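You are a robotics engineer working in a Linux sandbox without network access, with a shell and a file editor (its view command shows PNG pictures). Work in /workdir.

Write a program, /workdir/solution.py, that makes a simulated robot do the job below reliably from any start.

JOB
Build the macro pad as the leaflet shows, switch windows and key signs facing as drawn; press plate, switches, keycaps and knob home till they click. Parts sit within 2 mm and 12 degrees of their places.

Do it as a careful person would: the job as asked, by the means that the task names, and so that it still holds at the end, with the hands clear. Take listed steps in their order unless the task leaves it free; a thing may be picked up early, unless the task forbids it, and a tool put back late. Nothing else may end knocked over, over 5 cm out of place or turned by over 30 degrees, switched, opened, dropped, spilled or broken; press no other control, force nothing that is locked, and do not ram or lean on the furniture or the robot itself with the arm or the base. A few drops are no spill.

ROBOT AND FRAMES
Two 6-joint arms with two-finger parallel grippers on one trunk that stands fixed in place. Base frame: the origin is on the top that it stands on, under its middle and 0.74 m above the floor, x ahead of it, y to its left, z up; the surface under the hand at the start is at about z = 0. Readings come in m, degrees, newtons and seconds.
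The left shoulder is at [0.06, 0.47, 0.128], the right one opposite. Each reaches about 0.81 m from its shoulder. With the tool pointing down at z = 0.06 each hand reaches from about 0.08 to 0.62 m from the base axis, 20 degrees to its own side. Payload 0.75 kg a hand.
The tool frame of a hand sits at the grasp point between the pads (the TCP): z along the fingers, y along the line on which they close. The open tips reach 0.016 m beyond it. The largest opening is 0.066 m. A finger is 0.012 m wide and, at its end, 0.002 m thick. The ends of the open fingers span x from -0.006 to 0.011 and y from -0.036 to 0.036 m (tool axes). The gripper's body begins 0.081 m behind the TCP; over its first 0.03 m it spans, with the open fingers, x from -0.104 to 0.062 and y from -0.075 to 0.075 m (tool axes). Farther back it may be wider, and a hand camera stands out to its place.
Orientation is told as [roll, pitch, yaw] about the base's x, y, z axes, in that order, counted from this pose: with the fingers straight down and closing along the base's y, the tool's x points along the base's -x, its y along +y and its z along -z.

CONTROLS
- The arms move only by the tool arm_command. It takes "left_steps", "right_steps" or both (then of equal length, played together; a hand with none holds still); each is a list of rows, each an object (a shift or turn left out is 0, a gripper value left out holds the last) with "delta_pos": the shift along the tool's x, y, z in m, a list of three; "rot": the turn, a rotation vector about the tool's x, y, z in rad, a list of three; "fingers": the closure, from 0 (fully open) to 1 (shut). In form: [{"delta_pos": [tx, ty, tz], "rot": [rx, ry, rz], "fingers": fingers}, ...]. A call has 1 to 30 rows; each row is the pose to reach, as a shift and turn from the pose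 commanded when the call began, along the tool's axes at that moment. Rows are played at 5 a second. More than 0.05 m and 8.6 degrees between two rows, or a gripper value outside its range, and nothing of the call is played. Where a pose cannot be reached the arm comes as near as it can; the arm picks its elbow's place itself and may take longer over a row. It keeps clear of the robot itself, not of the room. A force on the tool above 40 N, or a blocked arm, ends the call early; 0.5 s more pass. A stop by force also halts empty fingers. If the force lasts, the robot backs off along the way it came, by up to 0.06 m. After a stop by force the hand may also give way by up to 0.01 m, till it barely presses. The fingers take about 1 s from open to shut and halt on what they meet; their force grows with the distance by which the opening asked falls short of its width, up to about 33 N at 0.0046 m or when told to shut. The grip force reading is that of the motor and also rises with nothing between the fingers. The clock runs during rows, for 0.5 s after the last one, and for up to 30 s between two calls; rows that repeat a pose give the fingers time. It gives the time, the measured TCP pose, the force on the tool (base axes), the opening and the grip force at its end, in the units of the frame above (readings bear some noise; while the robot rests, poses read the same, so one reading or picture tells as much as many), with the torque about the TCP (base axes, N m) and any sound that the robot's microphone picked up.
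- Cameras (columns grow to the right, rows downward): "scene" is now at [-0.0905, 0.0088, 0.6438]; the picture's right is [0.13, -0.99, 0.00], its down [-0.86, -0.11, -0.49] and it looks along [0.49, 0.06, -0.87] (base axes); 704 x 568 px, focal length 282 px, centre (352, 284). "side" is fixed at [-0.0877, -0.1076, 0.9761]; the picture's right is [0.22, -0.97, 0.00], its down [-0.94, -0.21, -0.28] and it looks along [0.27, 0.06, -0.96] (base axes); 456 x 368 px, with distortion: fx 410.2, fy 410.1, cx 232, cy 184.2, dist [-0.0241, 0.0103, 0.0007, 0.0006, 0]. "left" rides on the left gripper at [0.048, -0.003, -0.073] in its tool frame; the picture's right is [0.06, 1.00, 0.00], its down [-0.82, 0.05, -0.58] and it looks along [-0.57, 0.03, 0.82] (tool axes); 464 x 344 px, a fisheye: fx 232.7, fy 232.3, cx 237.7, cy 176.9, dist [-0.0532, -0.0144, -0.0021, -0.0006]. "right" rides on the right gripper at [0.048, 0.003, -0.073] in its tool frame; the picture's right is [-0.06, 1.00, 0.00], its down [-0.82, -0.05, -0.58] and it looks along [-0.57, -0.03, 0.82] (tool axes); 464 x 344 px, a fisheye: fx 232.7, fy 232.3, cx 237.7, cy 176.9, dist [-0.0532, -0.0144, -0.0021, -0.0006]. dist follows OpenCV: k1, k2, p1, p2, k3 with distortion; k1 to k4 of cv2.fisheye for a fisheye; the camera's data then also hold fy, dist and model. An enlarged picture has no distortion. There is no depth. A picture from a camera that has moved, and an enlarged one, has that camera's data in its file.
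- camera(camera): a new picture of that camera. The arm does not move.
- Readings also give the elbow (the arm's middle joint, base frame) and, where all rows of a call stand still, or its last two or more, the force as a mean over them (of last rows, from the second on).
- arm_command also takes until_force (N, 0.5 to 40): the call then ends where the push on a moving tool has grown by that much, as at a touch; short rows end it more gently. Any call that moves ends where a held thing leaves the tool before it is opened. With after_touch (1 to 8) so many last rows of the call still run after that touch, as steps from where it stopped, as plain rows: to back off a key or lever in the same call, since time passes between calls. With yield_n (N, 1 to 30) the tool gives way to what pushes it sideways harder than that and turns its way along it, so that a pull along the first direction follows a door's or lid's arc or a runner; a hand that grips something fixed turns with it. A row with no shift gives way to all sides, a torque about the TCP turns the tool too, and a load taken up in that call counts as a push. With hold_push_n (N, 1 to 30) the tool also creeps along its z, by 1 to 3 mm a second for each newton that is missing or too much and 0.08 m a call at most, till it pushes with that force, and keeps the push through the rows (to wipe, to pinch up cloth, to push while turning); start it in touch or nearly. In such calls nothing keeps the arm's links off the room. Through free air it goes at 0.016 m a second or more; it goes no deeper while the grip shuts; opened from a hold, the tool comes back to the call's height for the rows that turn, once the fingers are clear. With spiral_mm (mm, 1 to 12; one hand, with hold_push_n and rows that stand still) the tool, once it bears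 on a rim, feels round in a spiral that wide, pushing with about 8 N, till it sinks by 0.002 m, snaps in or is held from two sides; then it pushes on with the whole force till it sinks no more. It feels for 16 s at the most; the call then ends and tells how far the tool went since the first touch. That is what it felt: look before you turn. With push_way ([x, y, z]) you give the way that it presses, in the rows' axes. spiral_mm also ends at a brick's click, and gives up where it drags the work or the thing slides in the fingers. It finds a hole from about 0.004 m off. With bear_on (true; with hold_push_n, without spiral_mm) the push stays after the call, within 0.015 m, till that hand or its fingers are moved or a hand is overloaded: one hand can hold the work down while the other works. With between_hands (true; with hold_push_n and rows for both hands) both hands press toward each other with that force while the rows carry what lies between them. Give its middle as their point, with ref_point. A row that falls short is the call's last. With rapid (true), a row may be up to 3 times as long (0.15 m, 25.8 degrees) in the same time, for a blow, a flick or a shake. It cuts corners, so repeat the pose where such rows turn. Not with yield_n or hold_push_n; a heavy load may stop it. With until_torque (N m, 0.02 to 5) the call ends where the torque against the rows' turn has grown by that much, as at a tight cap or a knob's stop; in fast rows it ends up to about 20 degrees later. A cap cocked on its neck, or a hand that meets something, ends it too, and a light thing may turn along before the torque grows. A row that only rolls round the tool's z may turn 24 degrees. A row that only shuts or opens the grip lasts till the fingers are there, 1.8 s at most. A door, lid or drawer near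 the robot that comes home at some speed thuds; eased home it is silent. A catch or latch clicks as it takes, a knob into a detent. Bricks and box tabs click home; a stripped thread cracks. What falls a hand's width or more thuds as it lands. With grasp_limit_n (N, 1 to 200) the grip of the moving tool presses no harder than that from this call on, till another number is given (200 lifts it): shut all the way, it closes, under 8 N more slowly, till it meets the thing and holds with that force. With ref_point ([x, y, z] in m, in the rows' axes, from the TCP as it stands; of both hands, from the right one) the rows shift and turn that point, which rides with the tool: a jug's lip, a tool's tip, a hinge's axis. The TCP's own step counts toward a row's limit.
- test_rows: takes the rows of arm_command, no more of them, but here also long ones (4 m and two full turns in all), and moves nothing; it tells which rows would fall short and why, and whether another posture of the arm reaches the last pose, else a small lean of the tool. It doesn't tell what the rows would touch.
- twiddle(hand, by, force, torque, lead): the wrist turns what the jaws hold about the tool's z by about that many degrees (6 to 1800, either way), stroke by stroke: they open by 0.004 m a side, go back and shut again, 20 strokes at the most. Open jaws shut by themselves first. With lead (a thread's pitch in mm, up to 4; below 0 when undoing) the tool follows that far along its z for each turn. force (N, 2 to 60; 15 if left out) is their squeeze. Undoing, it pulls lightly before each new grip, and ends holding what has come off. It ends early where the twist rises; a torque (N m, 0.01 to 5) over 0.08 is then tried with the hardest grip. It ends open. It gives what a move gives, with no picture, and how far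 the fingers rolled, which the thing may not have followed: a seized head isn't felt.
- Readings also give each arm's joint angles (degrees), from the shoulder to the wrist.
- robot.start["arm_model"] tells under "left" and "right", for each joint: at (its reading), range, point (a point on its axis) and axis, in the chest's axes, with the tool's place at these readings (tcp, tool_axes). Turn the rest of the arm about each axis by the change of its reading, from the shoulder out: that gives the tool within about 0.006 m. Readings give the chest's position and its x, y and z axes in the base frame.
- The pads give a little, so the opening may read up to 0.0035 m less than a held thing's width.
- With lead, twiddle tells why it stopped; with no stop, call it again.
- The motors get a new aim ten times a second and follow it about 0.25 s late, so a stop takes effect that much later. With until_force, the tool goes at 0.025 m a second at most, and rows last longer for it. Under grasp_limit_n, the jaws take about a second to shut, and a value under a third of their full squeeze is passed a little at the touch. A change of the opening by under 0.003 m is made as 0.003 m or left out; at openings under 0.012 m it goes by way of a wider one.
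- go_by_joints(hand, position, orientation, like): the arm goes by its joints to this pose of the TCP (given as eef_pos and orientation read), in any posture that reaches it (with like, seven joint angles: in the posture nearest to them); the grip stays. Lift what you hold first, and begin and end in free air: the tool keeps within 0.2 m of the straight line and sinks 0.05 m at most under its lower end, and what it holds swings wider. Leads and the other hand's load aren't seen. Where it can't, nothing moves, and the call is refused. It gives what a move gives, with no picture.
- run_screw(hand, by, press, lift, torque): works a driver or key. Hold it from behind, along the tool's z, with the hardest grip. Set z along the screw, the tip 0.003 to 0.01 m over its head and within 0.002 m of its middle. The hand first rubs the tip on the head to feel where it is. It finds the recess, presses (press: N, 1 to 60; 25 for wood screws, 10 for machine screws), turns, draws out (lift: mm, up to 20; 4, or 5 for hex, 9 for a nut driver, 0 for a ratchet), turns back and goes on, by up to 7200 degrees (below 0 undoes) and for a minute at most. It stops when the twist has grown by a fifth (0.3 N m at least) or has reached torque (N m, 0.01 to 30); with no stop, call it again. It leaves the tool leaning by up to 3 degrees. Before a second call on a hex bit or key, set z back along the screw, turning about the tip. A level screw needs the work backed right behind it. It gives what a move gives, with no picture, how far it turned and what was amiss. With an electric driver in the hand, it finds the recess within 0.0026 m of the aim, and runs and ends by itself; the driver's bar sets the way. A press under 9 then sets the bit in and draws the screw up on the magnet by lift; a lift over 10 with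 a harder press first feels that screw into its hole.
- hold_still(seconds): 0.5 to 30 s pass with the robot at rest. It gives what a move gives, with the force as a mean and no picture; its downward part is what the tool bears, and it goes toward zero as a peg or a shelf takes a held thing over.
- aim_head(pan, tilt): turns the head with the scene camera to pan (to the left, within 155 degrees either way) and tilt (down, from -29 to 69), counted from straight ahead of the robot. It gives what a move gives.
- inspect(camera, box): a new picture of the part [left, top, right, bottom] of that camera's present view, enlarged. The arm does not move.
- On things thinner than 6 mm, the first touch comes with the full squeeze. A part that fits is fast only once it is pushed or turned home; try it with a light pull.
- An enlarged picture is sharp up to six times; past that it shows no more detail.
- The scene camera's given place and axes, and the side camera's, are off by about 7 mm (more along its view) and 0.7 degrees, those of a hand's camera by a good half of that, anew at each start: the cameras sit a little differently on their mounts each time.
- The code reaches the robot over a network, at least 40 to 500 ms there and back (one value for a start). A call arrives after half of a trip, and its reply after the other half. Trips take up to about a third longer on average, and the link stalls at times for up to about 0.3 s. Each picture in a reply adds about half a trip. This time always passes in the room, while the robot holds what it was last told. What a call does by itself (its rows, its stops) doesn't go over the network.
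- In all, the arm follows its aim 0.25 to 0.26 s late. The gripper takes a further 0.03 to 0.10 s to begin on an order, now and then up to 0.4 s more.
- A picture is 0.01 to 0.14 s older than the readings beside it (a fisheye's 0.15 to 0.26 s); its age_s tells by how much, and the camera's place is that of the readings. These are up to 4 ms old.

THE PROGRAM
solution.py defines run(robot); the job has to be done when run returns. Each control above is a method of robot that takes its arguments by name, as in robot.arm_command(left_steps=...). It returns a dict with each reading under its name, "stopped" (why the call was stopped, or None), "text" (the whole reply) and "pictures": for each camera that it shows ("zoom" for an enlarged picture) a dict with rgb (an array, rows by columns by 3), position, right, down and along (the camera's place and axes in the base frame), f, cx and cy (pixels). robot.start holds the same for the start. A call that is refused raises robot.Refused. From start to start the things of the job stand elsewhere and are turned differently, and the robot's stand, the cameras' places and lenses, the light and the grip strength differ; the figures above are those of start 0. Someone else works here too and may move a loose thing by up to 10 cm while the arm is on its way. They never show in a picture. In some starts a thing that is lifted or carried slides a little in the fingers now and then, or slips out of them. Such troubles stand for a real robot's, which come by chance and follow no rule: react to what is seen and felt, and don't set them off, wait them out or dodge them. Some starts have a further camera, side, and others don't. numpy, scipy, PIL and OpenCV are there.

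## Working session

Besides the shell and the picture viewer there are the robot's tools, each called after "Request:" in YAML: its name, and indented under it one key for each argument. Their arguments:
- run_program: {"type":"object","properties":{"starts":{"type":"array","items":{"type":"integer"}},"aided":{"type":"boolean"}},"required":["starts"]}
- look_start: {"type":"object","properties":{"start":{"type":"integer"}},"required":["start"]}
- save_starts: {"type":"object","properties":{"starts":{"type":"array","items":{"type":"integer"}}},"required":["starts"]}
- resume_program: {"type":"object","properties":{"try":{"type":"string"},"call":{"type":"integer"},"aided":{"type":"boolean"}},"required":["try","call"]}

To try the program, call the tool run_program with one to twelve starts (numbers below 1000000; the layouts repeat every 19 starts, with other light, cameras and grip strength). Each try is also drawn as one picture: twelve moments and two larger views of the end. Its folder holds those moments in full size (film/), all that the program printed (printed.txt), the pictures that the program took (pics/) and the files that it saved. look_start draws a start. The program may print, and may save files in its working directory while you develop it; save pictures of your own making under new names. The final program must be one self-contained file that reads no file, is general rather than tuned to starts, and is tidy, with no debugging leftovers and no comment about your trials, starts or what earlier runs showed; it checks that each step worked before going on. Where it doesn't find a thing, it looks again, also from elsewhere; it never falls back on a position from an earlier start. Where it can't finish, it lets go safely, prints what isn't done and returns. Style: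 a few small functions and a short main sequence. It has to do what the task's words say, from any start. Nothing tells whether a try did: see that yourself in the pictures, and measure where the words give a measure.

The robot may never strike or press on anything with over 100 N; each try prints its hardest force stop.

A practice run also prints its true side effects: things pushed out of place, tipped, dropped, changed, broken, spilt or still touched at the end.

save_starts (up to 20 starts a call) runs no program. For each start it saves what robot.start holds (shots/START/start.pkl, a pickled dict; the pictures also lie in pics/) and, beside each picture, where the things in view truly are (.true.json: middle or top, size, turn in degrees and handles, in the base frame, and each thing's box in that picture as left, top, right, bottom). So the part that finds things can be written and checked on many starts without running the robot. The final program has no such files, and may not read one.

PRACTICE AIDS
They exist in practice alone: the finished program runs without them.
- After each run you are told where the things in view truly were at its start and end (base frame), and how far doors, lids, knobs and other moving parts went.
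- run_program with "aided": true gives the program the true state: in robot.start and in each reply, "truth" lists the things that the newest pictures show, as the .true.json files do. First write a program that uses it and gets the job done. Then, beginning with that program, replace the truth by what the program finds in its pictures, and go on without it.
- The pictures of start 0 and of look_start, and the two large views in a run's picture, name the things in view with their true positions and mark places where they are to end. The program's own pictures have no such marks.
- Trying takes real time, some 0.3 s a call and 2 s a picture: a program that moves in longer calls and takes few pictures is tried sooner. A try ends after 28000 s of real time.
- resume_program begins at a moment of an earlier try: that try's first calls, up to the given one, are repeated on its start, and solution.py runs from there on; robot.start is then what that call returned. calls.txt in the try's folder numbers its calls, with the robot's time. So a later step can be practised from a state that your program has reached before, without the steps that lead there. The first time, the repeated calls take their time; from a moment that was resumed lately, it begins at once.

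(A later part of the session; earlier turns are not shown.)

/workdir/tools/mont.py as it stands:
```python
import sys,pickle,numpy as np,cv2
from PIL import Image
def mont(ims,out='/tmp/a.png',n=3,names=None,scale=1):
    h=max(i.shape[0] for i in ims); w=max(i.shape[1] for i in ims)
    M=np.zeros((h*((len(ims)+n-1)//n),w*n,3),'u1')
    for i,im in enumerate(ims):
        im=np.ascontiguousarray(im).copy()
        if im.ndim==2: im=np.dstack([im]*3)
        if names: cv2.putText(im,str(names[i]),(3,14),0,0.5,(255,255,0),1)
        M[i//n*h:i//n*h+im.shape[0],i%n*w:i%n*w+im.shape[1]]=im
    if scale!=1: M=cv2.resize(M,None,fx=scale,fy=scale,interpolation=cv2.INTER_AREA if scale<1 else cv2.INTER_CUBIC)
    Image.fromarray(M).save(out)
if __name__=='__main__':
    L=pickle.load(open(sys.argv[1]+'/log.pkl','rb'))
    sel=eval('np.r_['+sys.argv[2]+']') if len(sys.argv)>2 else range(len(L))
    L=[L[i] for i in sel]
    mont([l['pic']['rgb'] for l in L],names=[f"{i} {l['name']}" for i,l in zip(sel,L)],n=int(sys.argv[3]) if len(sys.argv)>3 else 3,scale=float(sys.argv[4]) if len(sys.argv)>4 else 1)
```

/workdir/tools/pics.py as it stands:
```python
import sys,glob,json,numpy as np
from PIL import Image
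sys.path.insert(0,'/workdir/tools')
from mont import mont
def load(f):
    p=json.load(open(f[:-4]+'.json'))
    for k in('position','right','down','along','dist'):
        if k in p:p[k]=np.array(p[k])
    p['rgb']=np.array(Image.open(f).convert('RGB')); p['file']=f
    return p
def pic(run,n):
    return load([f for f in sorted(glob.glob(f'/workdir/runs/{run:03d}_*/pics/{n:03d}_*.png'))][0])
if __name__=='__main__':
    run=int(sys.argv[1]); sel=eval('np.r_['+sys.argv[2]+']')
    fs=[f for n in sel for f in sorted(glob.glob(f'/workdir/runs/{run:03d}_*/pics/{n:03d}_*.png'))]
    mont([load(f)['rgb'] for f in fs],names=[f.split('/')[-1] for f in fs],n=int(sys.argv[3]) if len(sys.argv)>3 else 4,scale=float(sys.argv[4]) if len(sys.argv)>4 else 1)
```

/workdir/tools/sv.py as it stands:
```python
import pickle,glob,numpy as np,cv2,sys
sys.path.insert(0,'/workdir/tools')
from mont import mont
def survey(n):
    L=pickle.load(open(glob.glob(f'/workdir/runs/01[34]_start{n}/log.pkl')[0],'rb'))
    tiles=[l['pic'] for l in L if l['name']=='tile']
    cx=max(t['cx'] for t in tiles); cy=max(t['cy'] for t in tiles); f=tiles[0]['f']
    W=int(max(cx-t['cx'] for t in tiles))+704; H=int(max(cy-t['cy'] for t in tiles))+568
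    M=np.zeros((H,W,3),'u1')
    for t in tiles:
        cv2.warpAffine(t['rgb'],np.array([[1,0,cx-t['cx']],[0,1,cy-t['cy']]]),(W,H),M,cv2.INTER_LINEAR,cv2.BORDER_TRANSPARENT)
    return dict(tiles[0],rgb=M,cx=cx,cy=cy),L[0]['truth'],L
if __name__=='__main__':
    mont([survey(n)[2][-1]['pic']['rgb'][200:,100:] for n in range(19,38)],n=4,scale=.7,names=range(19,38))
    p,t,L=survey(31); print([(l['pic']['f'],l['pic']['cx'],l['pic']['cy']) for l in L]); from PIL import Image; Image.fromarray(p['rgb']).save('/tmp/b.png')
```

```bash
cd /workdir && cat src/f_arm.py src/g_bench.py
```

```text
# ---------------------------------------------------------------- the arms

LINKS = [(Z, (0, 0, 0)), (Y, (60, 0, 300)), (Y, (0, 0, 300)), (Z, (0, 0, 0)), (Y, (0, 0, 0)), (Z, (0, 0, 200))]
LOWEST, HIGHEST = np.array([(-170, -100, 26, -170, 10, -172), (170, 67, 174, 170, 124, 172)])
DOWN, TIP = turn(180 * Y), shift(3, 0, 16.5)
LOOK, HIGH, LEAN = 30, 55, 42
SAG, PLAY, SOFTNESS = np.array([(0, -1, -.3, 0, 0, 0), (.15, .7, .35, .2, .2, .2), (1, 1, 1, 3, 3, 3)])
DRIFT, NOISE = np.diag([0, 0, 0, .05, .05, .2, .8, .8, .6]) ** 2, np.diag([.2, .2, .5, .8, .5, .2]) ** 2


class Trouble(Exception):
    """A step did not work out."""


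def tool_pose(q):
    """The tool as seen from the shoulder."""
    T = np.eye(4)
    for a, (axis, link) in zip(q, LINKS):
        T = T @ turn(a * axis) @ shift(link)
    return T


def posture(T):
    """Joint angles for a tool pose, or for the nearest one within the arm's length."""
    x, y, z = T[:3, 3] - 200 * T[:3, 2]
    upper, far, slant = np.hypot(60, 300), np.clip(length([x, y, z]), 70, 603), np.arctan2(np.hypot(x, y), z)
    swivel = np.arctan2(y, x)
    shoulder = slant - np.arccos((far ** 2 + 60 ** 2) / (2 * upper * far)) - np.arctan2(60, 300)
    forearm = slant + np.arccos((far ** 2 - 60 ** 2) / (600 * far))
    W = Rotation.from_euler("ZY", (swivel, forearm)).as_matrix().T @ T[:3, :3]
    return np.degrees([swivel, shoulder, forearm - shoulder,
                       np.arctan2(W[1, 2], W[0, 2]), np.arccos(W[2, 2].clip(-1, 1)), np.arctan2(W[2, 1], -W[2, 0])])


@lru_cache(None)
def fingers(opening, step=1):
    """Both fingers in the tip frame: the tool's axes, midway between the fingertips."""
    blade = slab((-5.07, 5.07), (0, 1.64), [0]) + slab((-31.7, 19.7), (7.4, 40.2), [-80])
    knuckle = slab((0, 23), (10, 34), (-57, -80))
    return Model([("black", np.add(corners, [0, opening / 2, 0]) * [1, side, 1])
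                  for corners in (blade, knuckle) for side in (-1, 1)], step)


@lru_cache(None)
def hand_points(opening):
    """Points on the fingers and, with a margin, on the gripper's body, camera and wrist."""
    body = [slab((-112, 64), (-80, 80), (-93, -135)), slab((25, 75), (-30, 30), (-74, -125)), disc(90, -130, -270, n=8)]
    points = fingers(opening, 2.5).points
    return np.vstack([points[points[:, 2] > -36], Model([("black", b) for b in body], 30).points, *body])


def back(T, distance):
    return T @ shift(0, 0, -distance)


def raised(T):
    """The pose lifted till the hand could swing down over all things."""
    return shift(Z * max(0, HIGH + 216 - back(T, 216)[2, 3])) @ T


def hand_at(point, yaw=0, lean=0):
    return shift(point) @ turn(Z * yaw) @ turn(Y * lean) @ DOWN


def leaning(T):
    return angle(T[:3, 2], -Z)


def righted(T, lean=0):
    """The pose turned about the tip till the hand leans by no more than that."""
    return shift(T[:3, 3]) @ turn(unit(np.cross(T[:3, 2], -Z)) * max(0, leaning(T) - lean)) @ frame(T[:3, :3])


def clearance(poses, opening, things, most=6):
    """The least distance between the hand, in any of these poses, and the things."""
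    points = np.vstack([carry(T, hand_points(round(opening))) for T in poses])
    return min((model.distance(carry(inv(P), points), most).min() for model, P in things), default=most)


class Arm:
    """One arm with its camera. Poses are those of the tip frame in the pad frame."""

    def __init__(self, robot, hand, clicks):
        self.robot, self.hand, self.clicks, self.reply, self.base = robot, hand, clicks, robot.start, np.eye(4)
        self.shoulder = shift(1000 * np.add(robot.start["chest position"], robot.start["arm_model"][hand]["point"][1]))
        self.lens = robot.start["pictures"][hand]
        self.eye = inv(self.shoulder @ tool_pose(self.q) @ TIP) @ camera_pose(self.lens)
        self.errors, self.doubt = np.zeros(9), np.diag([1.5, 1, 1, 3, 3, 4, 10, 10, 4]) ** 2
        self.aim, self.sag, self.held = self.q, SAG.copy(), None

    tip = property(lambda self: self.tip_at(self.errors))
    opening = property(lambda self: 1000 * self.reply[self.hand + "_gripper_width"])
    force = property(lambda self: np.array(self.reply[self.hand + "_ft_force"]))  #D

    @property
    def q(self):
        turned = frame(Rotation.from_euler("xyz", self.reply[self.hand + "_orientation"], degrees=True).as_matrix())
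        return posture(inv(self.shoulder) @ shift(1000 * np.array(self.reply[self.hand + "_eef_pos"])) @ turned @ DOWN)

    def tip_at(self, errors):
        return shift(errors[6:]) @ self.base @ self.shoulder @ tool_pose(self.q + errors[:6]) @ TIP

    def joints(self, goal):
        return posture(inv(shift(self.errors[6:]) @ self.base @ self.shoulder) @ goal @ inv(TIP)) - self.errors[:6]

    def leeway(self, goal):
        """Degrees to the nearest joint limit; negative where the goal is out of reach."""
        q = self.joints(goal)
        return np.minimum(q - LOWEST, HIGHEST - q).min()

    def learn(self, seen, point):
        """Take in the pose at which the pad appears, as joint offsets and a shift of the base."""
        def near(T):
            return twist(shift(-point) @ T @ shift(point))
        H = np.array([near(self.tip_at(self.errors + e) @ inv(self.tip)) for e in np.eye(9)]).T
        self.doubt = self.doubt + DRIFT
        gain = self.doubt @ H.T @ np.linalg.inv(H @ self.doubt @ H.T + NOISE)
        self.errors, self.doubt = self.errors + gain @ near(inv(seen)), self.doubt - gain @ H @ self.doubt

    def look(self, point, width):
        """An enlarged picture of about that many mm round a point."""
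        camera, lens = self.tip @ self.eye, self.lens
        ray = carry(inv(camera), point)
        off = np.radians(angle(ray, Z))
        off *= np.polyval([*lens["dist"][::-1], 1], off ** 2)
        half = np.clip(lens["f"] * width / 2 / length(ray), 39, 165)
        centre = np.clip(off * lens["f"] * unit(ray[:2]) + [lens["cx"], lens["cy"]], half + 1,
                         np.array(lens["rgb"].shape[1::-1]) - half - 1)
        reply = self.robot.inspect(camera=self.hand, box=np.r_[centre - half, centre + half].tolist())
        note(self, reply, camera)  #D
        return View(reply["pictures"]["zoom"], camera)

    def own(self):
        """The fingers and what they hold, as things."""
        return [(fingers(round(self.opening)), self.tip)] + ([(self.held.model, self.tip @ self.held.pose)] if self.held else [])

    def find_fingers(self):
        """Correct the camera's place on the hand by the look of the open fingers."""
        view = self.look(self.tip[:3, 3], 90)
        seen, score = view.seek(fingers(round(self.opening, 1)), [self.tip], 10, reaches=(6, 4, 2, 1, .5), slack=(5, .01))
        if score < .6:
            raise Trouble("the fingers are not seen")
        self.eye = inv(seen) @ view.pose

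    def order(self, control, aim, **arguments):
        """Call a control that sends the joints to that aim; tells whether it was stopped."""
        self.reply = control(**arguments)
        self.clicks += [line for line in self.reply["text"].splitlines() if "heard" in line and "snap" in line]
        self.aim = self.q + self.sag if self.reply["stopped"] or aim is None else aim
        return bool(self.reply["stopped"])

    def rows(self, aim, rows, **options):
        return self.order(self.robot.arm_command, aim, **{self.hand + "_steps": rows}, **options)

    def glide(self, aim, force):
        """Go in a straight line to these joint angles, or till the hand meets that force."""
        step = twist(inv(tool_pose(self.aim)) @ tool_pose(aim))
        return self.rows(aim, [{"delta_pos": (v[:3] / 1000).tolist(), "rot": np.radians(v[3:]).tolist()}
                               for v in np.linspace(0, step, min(31, 3 + int(length(step) / 6)))[1:]], until_force=force)

    def send(self, aim):
        """Go to these angles by the joints, or else in a straight line."""
        T = self.shoulder @ tool_pose(aim)
        like = np.insert(aim * ([-1, 1, 1, -1, 1, -1] if self.hand == "left" else 1), 2, 0)
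        try:
            return self.order(self.robot.go_by_joints, aim, hand=self.hand, position=(T[:3, 3] / 1000).tolist(), like=like.tolist(),
                              orientation=Rotation.from_matrix((T @ DOWN)[:3, :3]).as_euler("xyz", degrees=True).tolist())
        except self.robot.Refused:
            return self.glide(aim, 20)

    def aim_for(self, goal):
        """Joint aims that make up for the friction on the way to the goal."""
        q = self.joints(goal)
        way = np.sign(q - self.q) * (np.abs(q - self.q) > .03)
        return np.where(way, q + self.sag + way * PLAY, self.aim), way

    def miss(self, goal):
        """How far the tip is from a pose, where height and turns count for less."""
        return length(twist(inv(goal) @ self.tip) * [1, 1, .4, .3, .3, .3])

    def move(self, goal):
        """Go to a pose through free air."""
        aim, way = self.aim_for(goal)
        if self.send(aim):
            raise Trouble(self.reply["stopped"])
        self.sag = (self.sag + .4 * np.abs(way) * (aim - self.q - way * PLAY - self.sag)).clip(SAG - .6, SAG + .6)

    def settle(self, goal, within):
        """Come down to a pose, again and again till the tip is within about so many mm of it."""
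        for count in range(12):
            self.move(back(goal, 4))
            self.move(goal)
            if self.miss(goal) < within + .04 * count:
                break
            if self.miss(goal) > 3 and count > 1:
                raise Trouble("the hand does not get there")
        print('      settled', count + 1, twist(inv(goal) @ self.tip))  #D

    def clear(self, T):
        """The pose lifted and drawn away from the leaflet and the trunk, where the hand can turn freely."""
        return shift(0, np.clip(T[1, 3], self.base[1, 3] + 150, 60) - T[1, 3], 0) @ raised(T)

    def travel(self, goal):
        """Up, across and down."""
        if self.miss(goal) > 15:
            start, end = self.clear(self.tip), self.clear(goal)
            way = (start - end)[:3, 3]
            for T in (raised(self.tip), start, shift(way / 2 * (length(way) > 250)) @ end, end, raised(goal)):
                if self.miss(T) > 8 and self.leeway(T) > 0:
                    self.move(T)
        self.move(goal)

    def can(self, goal, spare=3):
        return all(self.leeway(T) > spare for T in (goal, back(goal, LOOK), self.clear(back(goal, LOOK))))

    def reach(self, goal, force):
        """Go straight on to a pose, or till the hand meets that force; tells whether it met something."""
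        return self.glide(self.aim_for(goal)[0], force)

    def push(self, force, **options):
        """Press straight down. The soft joints give way at a slant, so the aim goes along that slant."""
        levers = np.array([(self.tip_at(self.errors + e) - self.tip)[:3, 3] for e in np.eye(9)[:6]])
        way = -unit(levers[:, 2] * SOFTNESS @ levers) @ self.tip[:3, :3]
        if force <= 30:
            self.rows(None, [{}] * 10, hold_push_n=force, push_way=way.tolist(), **options)
        else:
            self.rows(None, [{"delta_pos": (way * far).tolist()} for far in np.linspace(.002, .04, 20)], until_force=force)

    def grip(self, opening):
        self.rows(self.aim, [{"fingers": float(1 - min(opening / 66, 1))}] * 2)

# ---------------------------------------------------------------- what is on the table

STEPS = [("board", shift(0, 0, -5)), ("plate", ORIGIN),
         *((SWITCHES[i // 4], shift(*key, 0)) for i, key in enumerate(KEYS.values())),
         *((colour + " cap", shift(*key, 6.5)) for colour, key in KEYS.items()), ("knob", shift(*SHAFT, 3))]
# For each kind of part: where it is gripped, its width there and the sides it is gripped from; how high over
# its seat it first touches and how high it sits before the click; where the fingertips press it.
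Kind = namedtuple("Kind", "centre width yaws entry loose top")
KINDS = {"board": Kind((*SHAFT, 10), 6, range(0, 360, 45), 9, 0, None),
         "plate": Kind((0, 0, -2.3), 50, (0, 180), 16, 2, (-8, 10, 0)),
         "switch": Kind((0, 0, 1.2), 15.6, range(0, 360, 90), 8, .8, (0, 0, 10.3)),
         "cap": Kind((0, 0, 2.8), 18, range(0, 360, 90), 5, 1, (0, 0, 10.8)),
         "knob": Kind((0, 0, 7), 18, range(0, 360, 30), 12, 1, (0, 0, 15.1))}


def kind(name):
    return KINDS[name.split()[-1]]


@lru_cache(None)
def grips(name):
    """Tip frames, counted from the part, that close on two of its opposite faces."""
    return [back(hand_at(kind(name).centre, yaw, lean), -1 - 2 * abs(np.sin(np.radians(lean))))
            for yaw in kind(name).yaws for lean in (range(-180, 180, 6) if name in SMALL else [0])]


class Bench:
    """The robot and all that it knows of the table, in the pad frame."""

    def __init__(self, robot):
        self.robot, self.clicks = robot, []
        self.arms = [Arm(robot, hand, self.clicks) for hand in ("left", "right")]
        self.built, self.loose, self.fixed, self.pad = [], [], [], Model(case_solids(), 1.2)
        self.lost, self.tried, self.dice = [], [], np.random.default_rng(0)

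    wanted = property(lambda self: list(dict(STEPS[len(self.built):])))
    ground = property(lambda self: [(GROUND, ORIGIN), (self.pad, ORIGIN)])
    standing = property(lambda self: self.fixed + [(self.pad, ORIGIN)])

    def add(self, name, seat):
        self.built, self.lost, self.tried = self.built + [Part(name, seat, 1)], [], []
        self.pad = Model(self.pad.solids + placed(MODELS[name].solids, seat), 1.2)

    def park(self, but=None):
        for arm in self.arms:
            goal = arm.base @ arm.shoulder @ hand_at((200, 0, 100))
            if arm is not but and arm.miss(goal) > 30:
                arm.move(raised(arm.tip))
                if self.fixed and arm.leeway(arm.clear(arm.tip)) > 0:
                    arm.move(arm.clear(arm.tip))
                arm.move(goal)

    def overview(self):
        """One sharp picture of the table, put together from enlarged ones."""
        self.park()
        tiles = [self.robot.inspect(camera="scene", box=[u, v, u + 141, v + 114])["pictures"]["zoom"]
                 for v in (196, 306) for u in (148, 282, 416)]
        centres = np.array([(tile["cx"], tile["cy"]) for tile in tiles])
        offsets = centres.max(0) - centres
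        rgb = np.zeros((*(offsets.max(0)[::-1] + tiles[0]["rgb"].shape[:2]).astype(int), 3), "u1")
        for tile, offset in zip(tiles, offsets):
            cv2.warpAffine(tile["rgb"], np.c_[np.eye(2), offset], rgb.shape[1::-1], rgb, borderMode=cv2.BORDER_TRANSPARENT)
        return dict(tiles[0], rgb=rgb)

    def find_case(self):
        """Fix the pad frame by the case on its mat, and find the leaflet."""
        self.robot.aim_head(pan=0, tilt=60)
        picture = self.overview()
        view = View(picture, camera_pose(picture))
        jig, score = view.seek(JIG, [shift(240, 50, -TABLE) @ turn(-90 * Z)], 150, reaches=(12, 6, 3, 2, 1.5))
        print('jig', twist(jig), score)  #D
        self.head = inv(jig) @ view.pose
        base = inv(shift(*jig[:2, 3], -TABLE) @ swing(jig[:3, 2], Z) @ frame(jig[:3, :3]))
        for arm in self.arms:
            arm.base = base
        whole = View(self.robot.camera(camera="scene")["pictures"]["scene"], self.head)
        guesses = [shift(x, 205, TABLE + 3) @ turn(Z * a) for x in (-60, 40, 140) for a in range(-12, 13, 4)]
        leaflet, _ = whole.seek(LEAFLET, guesses, 70, reaches=(20, 10, 6, 5), slack=(50, 50, 1, 1, 1, 10))
        self.fixed = [(GROUND, ORIGIN), (LEAFLET, leaflet), (STAND, base)]
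        self.survey(picture)

    def calibrate(self, arm):
        """Look at the empty case from several sides, to learn the arm's errors."""
        self.park(but=arm)
        arm.find_fingers()
        for yaw, lean in ((0, 25), (55, 25), (-55, 25), (0, 0), (90, 0), (180, 0)):
            T = turn(Z * 180 * (arm.hand == "left")) @ hand_at((25, 0, 80), yaw, lean)
            if arm.leeway(T) > 0:
                arm.move(T)
                guesses = [arm.tip @ inv(arm.tip_at(e)) for e in self.dice.multivariate_normal(arm.errors, arm.doubt, 30)]
                view, spread = arm.look(0 * Z, 200), np.mean([length(T[:3, 3]) for T in guesses])
                guesses = [shift(view.pose[:3, 2] * (T[:3, 3] @ view.pose[:3, 2])) @ frame(T[:3, :3]) for T in guesses]
                seen, score = view.seek(JIG, guesses, 8 + 1.3 * spread, arm.own(), 6, reaches=(5, 4, 3, 2, 1, .6))
                show(view, 'jig %.2f' % score, (JIG, seen, arm.own()))  #D
                print('    jig', twist(seen), '%.2f' % score)  #D
                if score > .55:
                    arm.learn(seen, 0 * Z)

    def locate(self, arm, point, others=()):
        """Look at the pad, and learn from it where the hand is; gives the view."""
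        others = [*others, *arm.own(), self.fixed[0]]
        for reach in (4, 10):
            view = arm.look(point, 130 if len(self.built) > 1 else 170)
            seen, score = view.seek(self.pad, [ORIGIN], reach, others, reaches=(1.5, 1, .6, .4), slack=(1, 1, .5, .05, .05, .5))
            show(view, 'pad %.2f' % score, (self.pad, seen, others))  #D
            print('   ', CALLS[0], 'pad', twist(seen)[[0, 1, 2, 5]], '%.2f' % score)  #D
            if score > .4:
                arm.learn(seen, point)
                view.pose = inv(seen) @ view.pose
                return view
        raise Trouble("the pad is not seen")

    def survey(self, picture=None):
        """Find all loose parts anew with the head's camera."""
        view = View(picture or self.overview(), self.head)
        plan, self.loose = Plan(view, (-350, 450), (-310, 220), MAT + 5), []
        plan.hide(self.fixed)
        for name in (name for name in self.wanted if name in FLAT):
            self.loose.append(plan.flat_part(name))
            plan.hide([self.loose[-1].thing])
        plan.hide([(self.pad, ORIGIN)])
        for part in plan.small_parts([name for name in self.wanted if name in SMALL], self.ground):
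            self.loose.append(Part(part.name, rested(view, *part.thing, self.ground), part.score))
        print('survey', *('%s %.2f %s;' % (p.name, p.score, p.middle[:2].round()) for p in self.loose if p.score > .3))  #D

    def hover(self, point, height):
        """Hold an open hand over a point, turned as it may; gives the arm, if there is room for one."""
        for lean, arm, yaw in product((0, 20, -20, 35), self.arms, self.dice.permutation(range(0, 360, 45))):
            T = back(hand_at(point, yaw, lean), height)
            if arm.can(T) and clearance([T, raised(T)], 66, self.standing, 15) > 12:
                self.park(but=arm)
                if arm.opening < 60:
                    arm.grip(66)
                arm.travel(T)
                return arm

    def scan(self, name, point, expected):
        """Find anew, with a hand's camera, what lies round a point; gives the parts of that name."""
        height, width = (80, 240) if name in FLAT else (45, 120)
        if not (arm := self.hover(point, height)):
            return []
        view, others = arm.look(point, width), arm.own()
        plan = Plan(view, *np.add.outer(point[:2], (-width / 2, width / 2)), point[2])
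        plan.hide(others)
        if name in FLAT:
            found = [plan.flat_part(name, others)]
            self.loose = [part for part in self.loose if part.name != name]
        else:
            plan.hide(self.fixed)
            if (np.abs(point[:2]) < (85, 32)).all():
                cells = [point + (x, y, 0) for x in range(-30, 31, 15) for y in range(-30, 31, 15)]
                found = plan.small_parts([name], self.ground, others + [(self.pad, shift(-3 * Z))], 25, cells)
            else:
                found = plan.small_parts(self.wanted, self.ground, others, 10, [point], expected)
            found = [part for part in found if part.score > .33 and all(length(part.middle - other.middle) > 7 for other in self.built[2:])]
            found = [Part(part.name, rested(view, *part.thing, self.ground), part.score) for part in found]
            found = [part for part in found if length(part.middle - point) < 50]
            self.loose = [part for part in self.loose if length(part.middle - point) > 30
                          and all(length(part.middle - other.middle) > 14 for other in found)]
        show(view, ' '.join('%s %.2f' % (p.name[:5], p.score) for p in found), *((*p.thing, others) for p in found))  #D
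        print('   ', CALLS[0], arm.hand, 'scan', point.round(), *('%s %.2f %s t%.0f;' % (p.name, p.score, p.middle.round(), angle(p.pose[:3, 2], Z)) for p in found))  #D
        self.loose += found
        return [part for part in found if part.name == name and part.score > SURE]

    def look_again(self, arm, part):
        """The part as the hand's camera sees it from close by."""
        view, others = arm.look(part.middle, 140 if part.name in FLAT else 55), arm.own()
        if part.name in FLAT:
            seen = Part(part.name, *view.seek(part.model, [part.pose], 8, others, slack=(8, 4)))
        else:
            seen = recognise(view, part.middle, [part.name], self.ground, others, part)
        show(view, 'again %.2f' % seen.score, (*seen.thing, others))  #D
        print('   ', CALLS[0], 'again', twist(inv(part.pose) @ seen.pose), '%.2f' % seen.score, 't%.0f' % angle(seen.pose[:3, 2], Z))  #D
        if seen.score < .3:
            raise Trouble("it is not where it was seen")
        return seen

    def strain(self, arm, name, grip, seat):
        """How awkward it is to seat a part that is held like this; from 50 on it needs another grip."""
        T = shift(2 * Z) @ seat @ grip
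        if leaning(grip) > 20 or not arm.can(T, 0):
            return 100
        return 20 * max(0, 1 - clearance([T], kind(name).width + 3, self.standing)) + 5 * max(0, 12 - arm.leeway(T))

    def choose_grip(self, part, seat):
        """The cheapest cost, arm and grip for a part; one that needs no second grip is far cheaper."""
        opening, options = kind(part.name).width + 8, [(np.inf, None, None)]
        near = [other.thing for other in self.loose if 11 < length(other.middle - part.middle) < 110]
        for grip in grips(part.name):
            T = part.pose @ grip
            arms = [arm for arm in self.arms if leaning(T) < LEAN + 2 and arm.can(T, 0)]
            path = [back(T, d) for d in (0, 12, LOOK)]
            if arms and (room := clearance(path, opening, self.standing)) > -1.5:
                cost = (leaning(grip) + .3 * leaning(T) + 25 * max(0, 1 - room, 2 - clearance(path, opening, near))
                        + 60 * sum(length(twist(inv(T) @ other)) < 15 for other in self.tried))
                for arm in arms:
                    strain = self.strain(arm, part.name, grip, seat)
                    options.append((cost + (strain if strain < 35 else 100) + 3 * max(0, 10 - arm.leeway(T))
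                                    + min(.2 * arm.miss(path[-1]), 10), arm, grip))
        return min(options, key=lambda option: option[0])

    def leads(self, name, seat):
        """Points to look at for a part, with what is expected there: where it was lost or seen, then all over."""
        def named():
            parts = [part for part in self.loose if part.name == name and (part.score > SURE or name in FLAT)]
            parts.sort(key=lambda part: min(self.choose_grip(part, seat)[0], 300) - 100 * part.score)
            return [(part.middle, part) for part in parts]
        while self.lost:
            yield self.lost.pop(0), None
        yield from 2 * named()
        self.survey()
        yield from named()
        unclear = [part.middle for part in self.loose if part.score < .5 or part.name == "knob"]
        for points in (unclear, map(self.under, product(range(-280, 421, 70), range(-280, 141, 70)))):
            yield from ((point, None) for point in sorted(points, key=length))

    def under(self, point):
        """Where the middle of a part would be that lay under this point."""
        return np.r_[point[:2], heights(np.array([point]), self.ground) + 6]

    def free_spots(self, part):
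        """Points where the ground is level and empty round a part of that size, the nearest to the case first."""
        cells = np.stack(np.meshgrid(np.arange(-280, 350, 5), np.arange(-220, 170, 5), [0.]), -1)[:, :, 0]
        things = self.standing + [other.thing for other in self.loose]
        level = cells[..., 2] = heights(cells.reshape(-1, 3), things).reshape(cells.shape[:2])
        size = int(length(part.model.corners - part.model.middle).max() + 16) // 5 * 2 + 1
        ring = cv2.getStructuringElement(cv2.MORPH_ELLIPSE, (size, size))
        free = (cv2.morphologyEx(level, cv2.MORPH_GRADIENT, ring) < .5) & (level < MAT + 1)
        return sorted(cells[::4, ::4][free[::4, ::4]], key=length)
```

```bash
cd /workdir && cat src/h_job.py tools/tail.py tools/mk.sh tools/ed.py tools/sum.py
```

```text
# ---------------------------------------------------------------- the job


def find(bench, name, seat):
    """The handiest part of that name that a hand's camera sees."""
    for lead in bench.leads(name, seat):
        costs = {part: bench.choose_grip(part, seat)[0] for part in bench.scan(name, *lead)}
        if min(costs.values(), default=np.inf) < np.inf:
            return min(costs, key=costs.get)
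    raise Trouble("it is nowhere within reach")


def check_grip(arm):
    """Make sure that the hand still holds its part, and see how the part sits in it."""
    (hand, (model, T)), name = arm.own(), arm.held.name
    if not -4.5 < arm.opening - kind(name).width < 1.5:
        said(arm, 'bad opening')  #D
        raise Trouble("the fingers do not hold it")
    view = arm.look(carry(T, model.middle), 130 if name in FLAT else 40)
    seen, score = view.seek(model, [T] if name in FLAT else quarters(T), 5, [hand], 2, slack=(3, 2))
    show(view, 'held %.2f' % score, (model, seen, [hand]))  #D
    print('   ', CALLS[0], 'held', twist(inv(T) @ seen), '%.2f' % score, 'w %.1f' % arm.opening)  #D
    if score < .35:
        raise Trouble("it is not seen in the fingers")
    arm.held.pose = inv(arm.tip) @ seen


def approach(bench, part, seat):
    """Bring a hand before a part, till a close look confirms the grip; gives the arm, the grip and the part as seen."""
    for count in range(4):
        cost, arm, grip = bench.choose_grip(part, seat)
        if not arm:
            raise Trouble("it cannot be gripped where it lies")
        print('   ', CALLS[0], 'grip', '%.0f' % cost, arm.hand, 'lean %.0f in part %.0f' % (leaning(part.pose @ grip), leaning(grip)))  #D
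        if count and arm.miss(back(part.pose @ grip, LOOK)) < 10:
            break
        bench.park(but=arm)
        arm.grip(kind(part.name).width + 8)
        arm.travel(back(part.pose @ grip, LOOK))
        bench.tried.append(part.pose @ grip)
        seen = bench.look_again(arm, part)
        bench.tried.pop()
        part.pose = shift(-Z * np.clip(drop(*seen.thing, bench.ground), -4, 4) * (part.name in SMALL)) @ seen.pose
    return arm, grip, seen


def pick(bench, part, seat):
    """Take up a part; gives the arm that holds it."""
    arm, grip, seen = approach(bench, part, seat)
    goal = seen.pose @ grip
    bench.tried.append(goal)
    arm.settle(back(goal, 10), 1)
    if arm.reach(back(goal, 2.5), 8):
        said(arm, 'blocked')  #D
        raise Trouble("something is in the fingers' way")
    arm.move(goal)
    print('    miss', twist(inv(goal) @ arm.tip)[:3], arm.force)  #D
    arm.grip(0)
    bench.loose.remove(part)
    arm.held = Part(part.name, inv(arm.tip) @ seen.pose, 1)
    arm.held.pose[1, 3] -= carry(arm.held.pose, kind(part.name).centre)[1]
    arm.move(shift(25 * Z) @ arm.tip)
    check_grip(arm)
    return arm


def let_go(arm):
    """Ease off, open the fingers a little and draw them back."""
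    arm.send(arm.aim)
    arm.grip(max(kind(arm.held.name).width, arm.opening) + 4)
    arm.held = None
    arm.move(back(arm.tip, 25))


def set_down(bench, arm, seat):
    """Put the held part on a free spot, as upright as the hand can, where it is easy to take again."""
    held, options = arm.held, []
    for spot, yaw in product(bench.free_spots(held), bench.dice.permutation(range(0, 360, 45))):
        T = righted(shift(spot) @ turn(Z * yaw) @ inv(held.pose), LEAN - 2)
        T = shift(Z * (spot[2] - carry(T @ held.pose, held.model.corners)[:, 2].min())) @ T
        if arm.can(T, 8) and clearance([shift(4 * Z) @ T], arm.opening + 6, bench.standing) > 2:
            part = Part(held.name, T @ held.pose, 1)
            if part.name in SMALL:
                part.pose = shift(part.middle) @ rest_near(part.name, part.pose) @ shift(-part.middle) @ part.pose
            options.append((bench.choose_grip(part, seat)[0], T, part))
            if len(options) == 10:
                break
    if not options:
        raise Trouble("there is no free spot for it")
    _, goal, part = min(options, key=lambda option: option[0])
    print('   ', CALLS[0], 'set down', twist(part.pose), 'tilt %.0f' % angle(part.pose[:3, 2], Z), np.array([o[0] for o in options]))  #D
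    arm.travel(shift(25 * Z) @ goal)
    arm.settle(shift(7 * Z) @ goal, 2)
    arm.reach(shift(-6 * Z) @ goal, 3)
    said(arm, 'landed'); print('    miss', twist(inv(goal) @ arm.tip)[:3])  #D
    bench.loose.append(part)
    let_go(arm)


def fetch(bench, name, seat):
    """Take up a part, and take it anew till it is held so that it can go to its seat; gives the arm."""
    for _ in range(6):
        arm = pick(bench, find(bench, name, seat), seat)
        if bench.strain(arm, name, inv(arm.held.pose), seat) < 50:
            return arm
        set_down(bench, arm, seat)
    raise Trouble("it cannot be gripped the right way")


def insert(bench, arm, seat):
    """Lower the held part into its seat."""
    def over(height):
        return shift(Z * height) @ seat @ inv(arm.held.pose)

    def height():
        return (arm.tip @ arm.held.pose - seat)[2, 3] - part.loose
    part = kind(arm.held.name)
    arm.travel(over(part.entry + 22))
    for _ in range(4):
        arm.move(over(part.entry + 8))
        check_grip(arm)
        bench.locate(arm, seat[:3, 3])
        arm.settle(over(part.entry + 2), .5)
        arm.reach(over(-3), 4)
        said(arm, 'reach'); where(arm, seat)  #D
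        if height() > 1.5 and (height() < 8 or arm.held.name in SMALL):
            arm.push(8, spiral_mm=2)
            said(arm, 'spiral'); where(arm, seat)  #D
        if height() < 1.5:
            arm.push(12)
            said(arm, 'push'); where(arm, seat)  #D
            bench.lost = [bench.under(seat[:3, 3])]
            return let_go(arm)
    raise Trouble("it does not go in")


def in_seat(bench, arm, name, seat):
    """Whether a look shows the part in its seat, be it pressed home or not."""
    model, guess = MODELS[name], shift(Z * kind(name).loose * (not bench.clicks)) @ seat
    view, others = bench.locate(arm, seat[:3, 3], [(model, guess)]), arm.own() + [(bench.pad, ORIGIN)]
    T, score = view.seek(model, [guess], 3, others, slack=(1, 2))
    off = length(carry(T, model.corners) - carry(guess, model.corners)).max()
    show(view, 'seat %.2f' % score, (model, T, others))  #D
    print('   ', CALLS[0], 'seated', twist(inv(guess) @ T), 'off %.1f' % off, '%.2f' % score, 'clicks', len(bench.clicks))  #D
    return score > .45 and off < 4.5


def press_home(arm, top):
    """Press on a point of the pad with shut fingers, harder and harder till it clicks."""
    goal = shift(top) @ frame(righted(arm.tip)[:3, :3])
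    if arm.leeway(goal) < 8:
        raise Trouble("it is too far off for this hand to press")
    arm.move(back(goal, 15))
    arm.grip(0)
    arm.settle(back(goal, 6), .7)
    arm.reach(back(goal, -4), 4)
    said(arm, 'touch')  #D
    for force in (14, 21, 28, 36):
        if not arm.clicks:
            arm.push(force)
            said(arm, 'press %d' % force)  #D
    arm.move(back(goal, 25))


def recover(bench, seat):
    """Lift the hands out of the work; put down what they still hold, or note where it fell."""
    for arm in bench.arms:
        if arm.held and arm.opening < kind(arm.held.name).width / 2:
            near = [x for x in (-55, 0, 55) if length(arm.tip[:2, 3] - (x, 0)) < 120 and arm.held.name in SMALL]
            arm.held, bench.lost = None, [bench.under(point) for point in (arm.tip[:3, 3], *((x, 0) for x in near))]
        if arm.tip[2, 3] < HIGH - 15:
            arm.move(back(arm.tip, 15))
        if arm.held:
            set_down(bench, arm, seat)


def install(bench, name, seat):
    """Fit one part; after any trouble, go on from what a new look shows."""
    top, presses = kind(name).top, 0
    bench.clicks.clear()
    for attempt in range(8):
        print('=== step', len(bench.built), name, 'attempt', attempt, 'call', CALLS[0])  #D
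        try:
            recover(bench, seat)
            arm = bench.lost and bench.hover(seat[:3, 3], 35)
            if not (arm and in_seat(bench, arm, name, seat)):
                arm = fetch(bench, name, seat)
                bench.clicks.clear()
                insert(bench, arm, seat)
                if not (in_seat(bench, arm, name, seat) or bench.clicks):
                    raise Trouble("it is not in its seat")
            if top and not bench.clicks:
                press_home(arm, carry(seat, top))
                presses += 1
                if not bench.clicks and presses < 3:
                    raise Trouble("it has not clicked")
                if not bench.clicks:
                    print(f"Not done for sure: the {name} is in its seat, but no click was heard")
            return bench.add(name, seat)
        except (Trouble, bench.robot.Refused) as trouble:
            print(f"{name}: {trouble}")
    raise Trouble(f"the {name} could not be fitted")

# ================= development tail
import pickle, time, os, glob
np.set_printoptions(precision=2,suppress=True,linewidth=170)
import builtins
def print(*a,**k):
    with open('log.txt','a') as f: builtins.print(*a,file=f)
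    if a and isinstance(a[0],str) and a[0].startswith(('Not done','Done')): builtins.print(*a)
NOTES={}; CALLS=[0]
class Counted:
    def __init__(s,robot): s.r=robot; s.start=robot.start; s.Refused=robot.Refused
    def __getattr__(s,k):
        f=getattr(s.r,k)
        def g(**kw):
            CALLS[0]+=1
            try: r=f(**kw)
            except s.Refused as e: print('   REFUSED',CALLS[0],k,e,kw.get('position'),kw.get('orientation')); raise
            st=r.get('stopped') or ''
            if st and 'as much as was asked' not in st: print('   STOP',CALLS[0],k,st[:150])
            for l in r.get('text','').split('\n'):
                if 'heard' in l: print('   HEARD',CALLS[0],l[:100])
            return r
        return g
def draw(view,things,s=1):
    im=cv2.resize((255*np.clip(view.soft@np.linalg.inv(OPPONENT),0,1)**1.6).astype('u1'),None,fx=s,fy=s,interpolation=cv2.INTER_CUBIC)
    for (m,t,oth),col in zip(things,[(0,255,0),(255,0,255),(0,255,255),(255,255,0)]*19):
        Q,n,c=view.outline(m,t,oth); uv=view.pixels(carry(t,Q))
        for u in uv:
            u=np.round((u+.5)*s-.5).astype(int); im[max(u[1],0):u[1]+1,max(u[0],0):u[0]+2]=col
    return im
def show(view,label,*things):
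    im=draw(view,[(t[0],t[1],t[2] if len(t)>2 else ()) for t in things]); cv2.putText(im,f'{CALLS[0]} {label}',(3,14),0,.5,(255,255,0),1)
    n=CALLS[0]; k=len(glob.glob(f'v{n:04d}*.jpg'))
    cv2.imwrite(f'v{n:04d}_{k}.jpg',im[...,::-1],[1,90])
def note(A,reply,camera):
    NOTES[CALLS[0]]=dict(hand=A.hand,pose=camera,tip=A.tip,opening=A.opening,held=A.held and (A.held.name,A.held.pose),truth=reply.get('truth'))
    pickle.dump(NOTES,open('notes.pkl','wb'))
def said(A,label=''):
    t=A.reply['text']; print('   ',CALLS[0],label,'tip',A.tip[:3,3],'F',A.force,'w %.1f'%A.opening,'t %.0f'%A.reply['time_s'],(A.reply['stopped'] or '').replace('the force on the tool changed by as much as was asked','F')[:50],*[l[:200] for l in t.split('\n') if not l.startswith(('left_','right_','time_s','chest','head','stopped','stops')) and 'joints allow' not in l and 'heard' not in l])
def truth(B,what):
    r=B.robot.camera(camera='scene'); print('    truth',[(t['name'],t['centre'],t['yaw'],t['tilt'],t['foot_top_z']) for t in r.get('truth',[]) if what in t['name']])
def where(A,seat): print('    part off',twist(inv(seat)@A.tip@A.held.pose))
def checkpoint(B):
    d={k:v for k,v in B.__dict__.items() if k not in('robot','arms','loose','fixed','pad','built')}
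    d['_arms']=[{k:v for k,v in A.__dict__.items() if k not in('robot','held')}|{'held':A.held and A.held.__dict__} for A in B.arms]
    for a in d['_arms']: a['reply']={k:v for k,v in a['reply'].items() if k!='pictures'}; a['lens']=dict(a['lens'],rgb=np.zeros((344,464,0)))
    d['built']=[(p.name,p.pose) for p in B.built]; d['_loose']=[p.__dict__ for p in B.loose]; d['_fixed']=[t[1] for t in B.fixed]; d['_n']=CALLS[0]
    pickle.dump(d,open(f'state{CALLS[0]:04d}.pkl','wb')); print('== checkpoint',CALLS[0],'built',len(B.built),'cpu %.0f'%time.process_time())
def restore(robot,run,n):
    d=pickle.load(open(glob.glob(f'/workdir/runs/{run}*/state{n:04d}.pkl')[0],'rb')); B=Bench.__new__(Bench); B.lost=[]; B.tried=[]; B.robot=robot; CALLS[0]=d.pop('_n'); B.arms=[]
    for a in d.pop('_arms'):
        A=Arm.__new__(Arm); A.__dict__.update(a); A.robot=robot; A.held=A.held and Part(**A.held); B.arms.append(A)
    B.loose=[Part(**p) for p in d.pop('_loose')]; B.fixed=list(zip((GROUND,LEAFLET,STAND),d.pop('_fixed')))
    built=d.pop('built'); B.clicks=[]; B.__dict__.update(d); lost,tried=B.lost,B.tried
    for A in B.arms: A.clicks=B.clicks
    B.built=[]; B.pad=Model(case_solids(),1.2)
    for name,seat in built: B.add(name,seat)
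    B.lost,B.tried=lost,tried
    return B

def main(robot,run=None,n=None,last=19,first=()):
    if run:
        B=restore(Counted(robot),run,n); k=len(B.built); STEPS[k:]=[STEPS[i] for i in first]+[s for i,s in enumerate(STEPS) if i>=k and i not in first]
    else:
        B=Bench(Counted(robot)); B.find_case()
        for A in B.arms[::-1]: B.calibrate(A)
    try:
        for name,seat in STEPS[len(B.built):last]:
            checkpoint(B); install(B,name,seat)
        checkpoint(B); B.park(); print('Done',len(B.built),'calls',CALLS[0],'cpu %.0f'%time.process_time())
    except Trouble as e: print('Not done',len(B.built),e)
#!/bin/bash
# mk.sh ["args of main"] : development build
cd /workdir; cat src/*.py tools/tail.py > solution.py; echo "def run(robot): main(robot${1:+,$1})" >> solution.py; python3 -m pyflakes solution.py 2>/dev/null | grep -v "redefin\|unused"; python3 -c "import solution"
def sub(f,a,b):
    f='/workdir/src/'+f; s=open(f).read(); assert s.count(a)==1,(f,s.count(a),a); open(f,'w').write(s.replace(a,b))
def between(f,a,b,new):
    """replace from the start of a up to (not including) b; b None = to the end"""
    f='/workdir/src/'+f; s=open(f).read(); assert s.count(a)==1,(f,s.count(a),a); i=s.index(a); j=len(s) if b is None else s.index(b,i+len(a)); open(f,'w').write(s[:i]+new+s[j:])
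import sys,glob,re,numpy as np
from collections import defaultdict
S=defaultdict(list)
for d in sorted(glob.glob('/workdir/runs/%03d_*'%int(sys.argv[1]))):
    try: L=open(d+'/log.txt').read().split('\n')
    except OSError: print(d,'no log'); continue
    ev=[]; step=0; name=''; n=defaultdict(int); heard=False
    for l in L:
        w=l.split()
        if l.startswith('=== step'): step=int(w[2]); name=l.split('attempt')[0].split()[-1]; call=w[-1]; name='white' if 'white' in l else name
        elif re.match(r'^(\w+ )?(board|plate|switch|cap|knob): ',l): ev.append(f'{step}:{l.split(": ",1)[1][:60]}@{last}')
        elif w and w[0] in('STOP','REFUSED') and 'sank and bears' not in l: ev.append(f'{step}:{w[0]}@{w[1]} '+re.sub(r'.*hand\): ','',l)[:50].strip())
        elif w and w[0]=='HEARD':
            if 'snap' not in l: ev.append(f'{step}:{" ".join(w[2:])}@{w[1]}')
            else: heard=True
        elif l.startswith('survey'): n['survey']+=1
        elif len(w)>2 and w[0].isdigit():
            last=w[0]
            if heard: S['click '+name].append(w[1]+(w[2] if w[1]=='press' else '')); heard=False
            if w[1] in('set','spiral','blocked'): n[w[1]]+=1
            if w[2]=='scan': n['scan']+=1
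            m=re.search(r'\] (?:off (\S+) )?(-?\d\.\d\d)',l)
            if w[1] in('held','again','pad','seated') and m:
                S[w[1]+' '+name].append(float(m[2]))
                if m[1]: S['off '+name].append(float(m[1]))
        elif w and w[0]=='settled': S['settle'].append(int(w[1]))
    print(d.split('start')[1],[l for l in L if l.startswith(('Done','Not done'))] or 'CRASH step %d'%step,dict(n))
    for e in ev[:int(sys.argv[2]) if len(sys.argv)>2 else 8]: print('     ',e)
    if len(ev)>8: print('      ...',len(ev))
if len(sys.argv)>3: sys.exit()
for k in sorted(S):
    v=S[k]
    if isinstance(v[0],str): print(k,{x:v.count(x) for x in sorted(set(v))})
    else: print(k,len(v),np.percentile(v,[0,5,50,95,100]).round(2))
```

```bash
cd /workdir && ls runs | tail -15; ls runs/030_start19; cat runs/030_start19/log.txt runs/030_start19/printed.txt; tail -5 runs/030_start19/calls.txt; free -m; nproc; cat tools/dev.py; cat tools/vs.py
```

```text
027_start1
028_start1
029_start1
030_start19
030_start20
030_start21
030_start22
030_start23
030_start24
030_start25
030_start26
030_start27
030_start28
030_start29
030_start30
calls.txt
film
film.png
log.txt
pics
printed.txt
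solution.py
jig [242.04  -5.31  28.44  -0.89   0.2  -89.93] 0.7711940759684265
8 6.3 s inspect
9 6.4 s inspect
10 6.5 s inspect
11 6.6 s inspect
12 6.9 s camera
               total        used        free      shared  buff/cache   available
Mem:            3984         344        3601          13         264        3640
Swap:              0           0           0
2
import sys,pickle,time,glob; sys.path.insert(0,'/workdir/tools')
for f in sorted(glob.glob('/workdir/src/*.py')): exec(compile(open(f).read(),f,'exec'))
from pics import pic, load, mont
from PIL import Image
np.set_printoptions(precision=2,suppress=True,linewidth=170)
def draw(view,model,T,others=(),s=2,crop=230,more=()):
    im=cv2.resize((255*np.clip(view.soft@np.linalg.inv(OPPONENT),0,1)**1.4).astype('u1'),None,fx=s,fy=s,interpolation=cv2.INTER_CUBIC)
    for m,t,col in [*[(m,t,(255,0,255)) for m,t in more],(model,T,(0,255,0))]:
        Q,n,c=view.outline(m,t,[o for o in others if o[0] is not m]); uv=view.pixels(carry(t,Q))
        for u in uv:
            u=np.round((u+.5)*s-.5).astype(int); im[max(u[1],0):u[1]+2,max(u[0],0):u[0]+2]=col
    if crop:
        c=np.clip((view.pixels(carry(T,model.middle))*s).astype(int),0,(view.size*s).astype(int)); r=crop
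        im=cv2.copyMakeBorder(im,r,r,r,r,0)[c[1]:c[1]+2*r,c[0]:c[0]+2*r]
    return im
def tune(build,par,data,free,deltas=(.3,.15,.07),**kw):
    """data: list of [view,key,T,others]"""
    def score(p,keep=False):
        tot=0; Ms={}
        for i,d in enumerate(data):
            if d[1] not in Ms: Ms[d[1]]=build(d[1],p)
            T,q=d[0].fit(Ms[d[1]],d[2],d[3] if len(d)>3 else (),reaches=(.5,),**kw); tot+=q
            if keep:d[2]=T
        return tot/len(data)
    for dl in deltas:
        score(par,True); best=score(par)
        for k in free:
            for s in(1,-1):
                moved=False
                for _ in range(5):
                    p=dict(par); p[k]=round(p[k]+s*dl,2); q=score(p)
                    if q>best+1e-4: best=q; par.update(p); moved=True
                    else: break
                if moved: break
        print(dl,round(best,3),{k:par[k] for k in free},flush=True)
    score(par,True)
from sv import survey as _sv
def bench(n):
    """mosaic view in the pad frame, truth in the pad frame, log"""
    p,t,L=_sv(n); v=View(p,inv(pickle.load(open('/workdir/tools/J.pkl','rb'))[n]))
    c=np.array([x for x in t if 'plate' in x['name']][0]['centre'])*1000-[60,195,0]
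    pad=shift(c[0],c[1],29.5)@turn(-90*Z)
    for x in t: x['p']=carry(inv(pad),1000*np.array(x['centre']))
    return v,t,L,pad
@lru_cache(None)
def _shots(d):
    calls=[int(l.split()[0]) for l in open(d+'/calls.txt') if l.split()[3] in('inspect','camera')]
    fs=sorted((f for f in glob.glob(d+'/pics/*.png') if not f.split('/')[-1].startswith('000_')),key=lambda f:int(f.split('/')[-1].split('_')[0]))
    return dict(zip(calls[::-1],fs[::-1]))
def shot(d,n): return load(_shots(d)[n])
def looks(d):
    N=pickle.load(open(d+'/notes.pkl','rb')); S=pickle.load(open(sorted(glob.glob(d+'/state*.pkl'))[0],'rb'))
    fixed=list(zip((GROUND,LEAFLET,STAND),S['_fixed']))
    for n,x in N.items():
        x['n']=n; x['dir']=d; x['fixed']=fixed; x['S']=S
        x['own']=[(fingers(round(x['opening'])),x['tip'])]+([(MODELS[x['held'][0]],x['tip']@x['held'][1])] if x['held'] else [])
    return list(N.values())
def viewof(x): return View(shot(x['dir'],x['n']),x['pose'])
def true_parts(x,truth=None):
    """truth in the pad frame; needs the plate still on its rests in the first note"""
    if 'padT' not in x['S']:
        N=pickle.load(open(x['dir']+'/notes.pkl','rb'))
        c=np.array([t for y in N.values() for t in y['truth'] if 'plate' in t['name']][0]['centre'])*1000-[60,195,0]
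        x['S']['padT']=shift(c[0],c[1],29.5)@turn(-90*Z)
    return [(t['name'].replace('pad ','').replace('keycap','cap'),carry(inv(x['S']['padT']),1000*np.array(t['centre'])),t['tilt']) for t in truth or x['truth']]
def crop(v,p,mm=20,size=160):
    im=(255*np.clip(v.soft@np.linalg.inv(OPPONENT),0,1)**1.6).astype('u1'); r=int(mm*v.f/v.depth(p)); c=v.pixels(p).astype(int).clip(0,v.size)
    return cv2.resize(cv2.copyMakeBorder(im,r,r,r,r,0)[c[1]:c[1]+2*r,c[0]:c[0]+2*r],(size,size),interpolation=cv2.INTER_CUBIC)
import sys,glob,numpy as np,cv2
sys.path.insert(0,'/workdir/tools')
from mont import mont
d=glob.glob('/workdir/runs/%03d_start%s*'%(int(sys.argv[1]),sys.argv[2]))[0]
fs=sorted(glob.glob(d+'/v*.jpg'))
if len(sys.argv)>3 and sys.argv[3]!='all':
    sel=set(eval('np.r_['+sys.argv[3]+']')); fs=[f for f in fs if int(f.split('/')[-1][1:5]) in sel]
ims=[cv2.imread(f) for f in fs]; ims=[i[...,::-1] for i in ims if i is not None]
ims=[cv2.resize(i,(464,464*i.shape[0]//i.shape[1]),interpolation=cv2.INTER_AREA) if i.shape[1]>464 and len(ims)>1 else i for i in ims]
mont(ims,n=int(sys.argv[4]) if len(sys.argv)>4 else 4,scale=float(sys.argv[5]) if len(sys.argv)>5 else 1)
```

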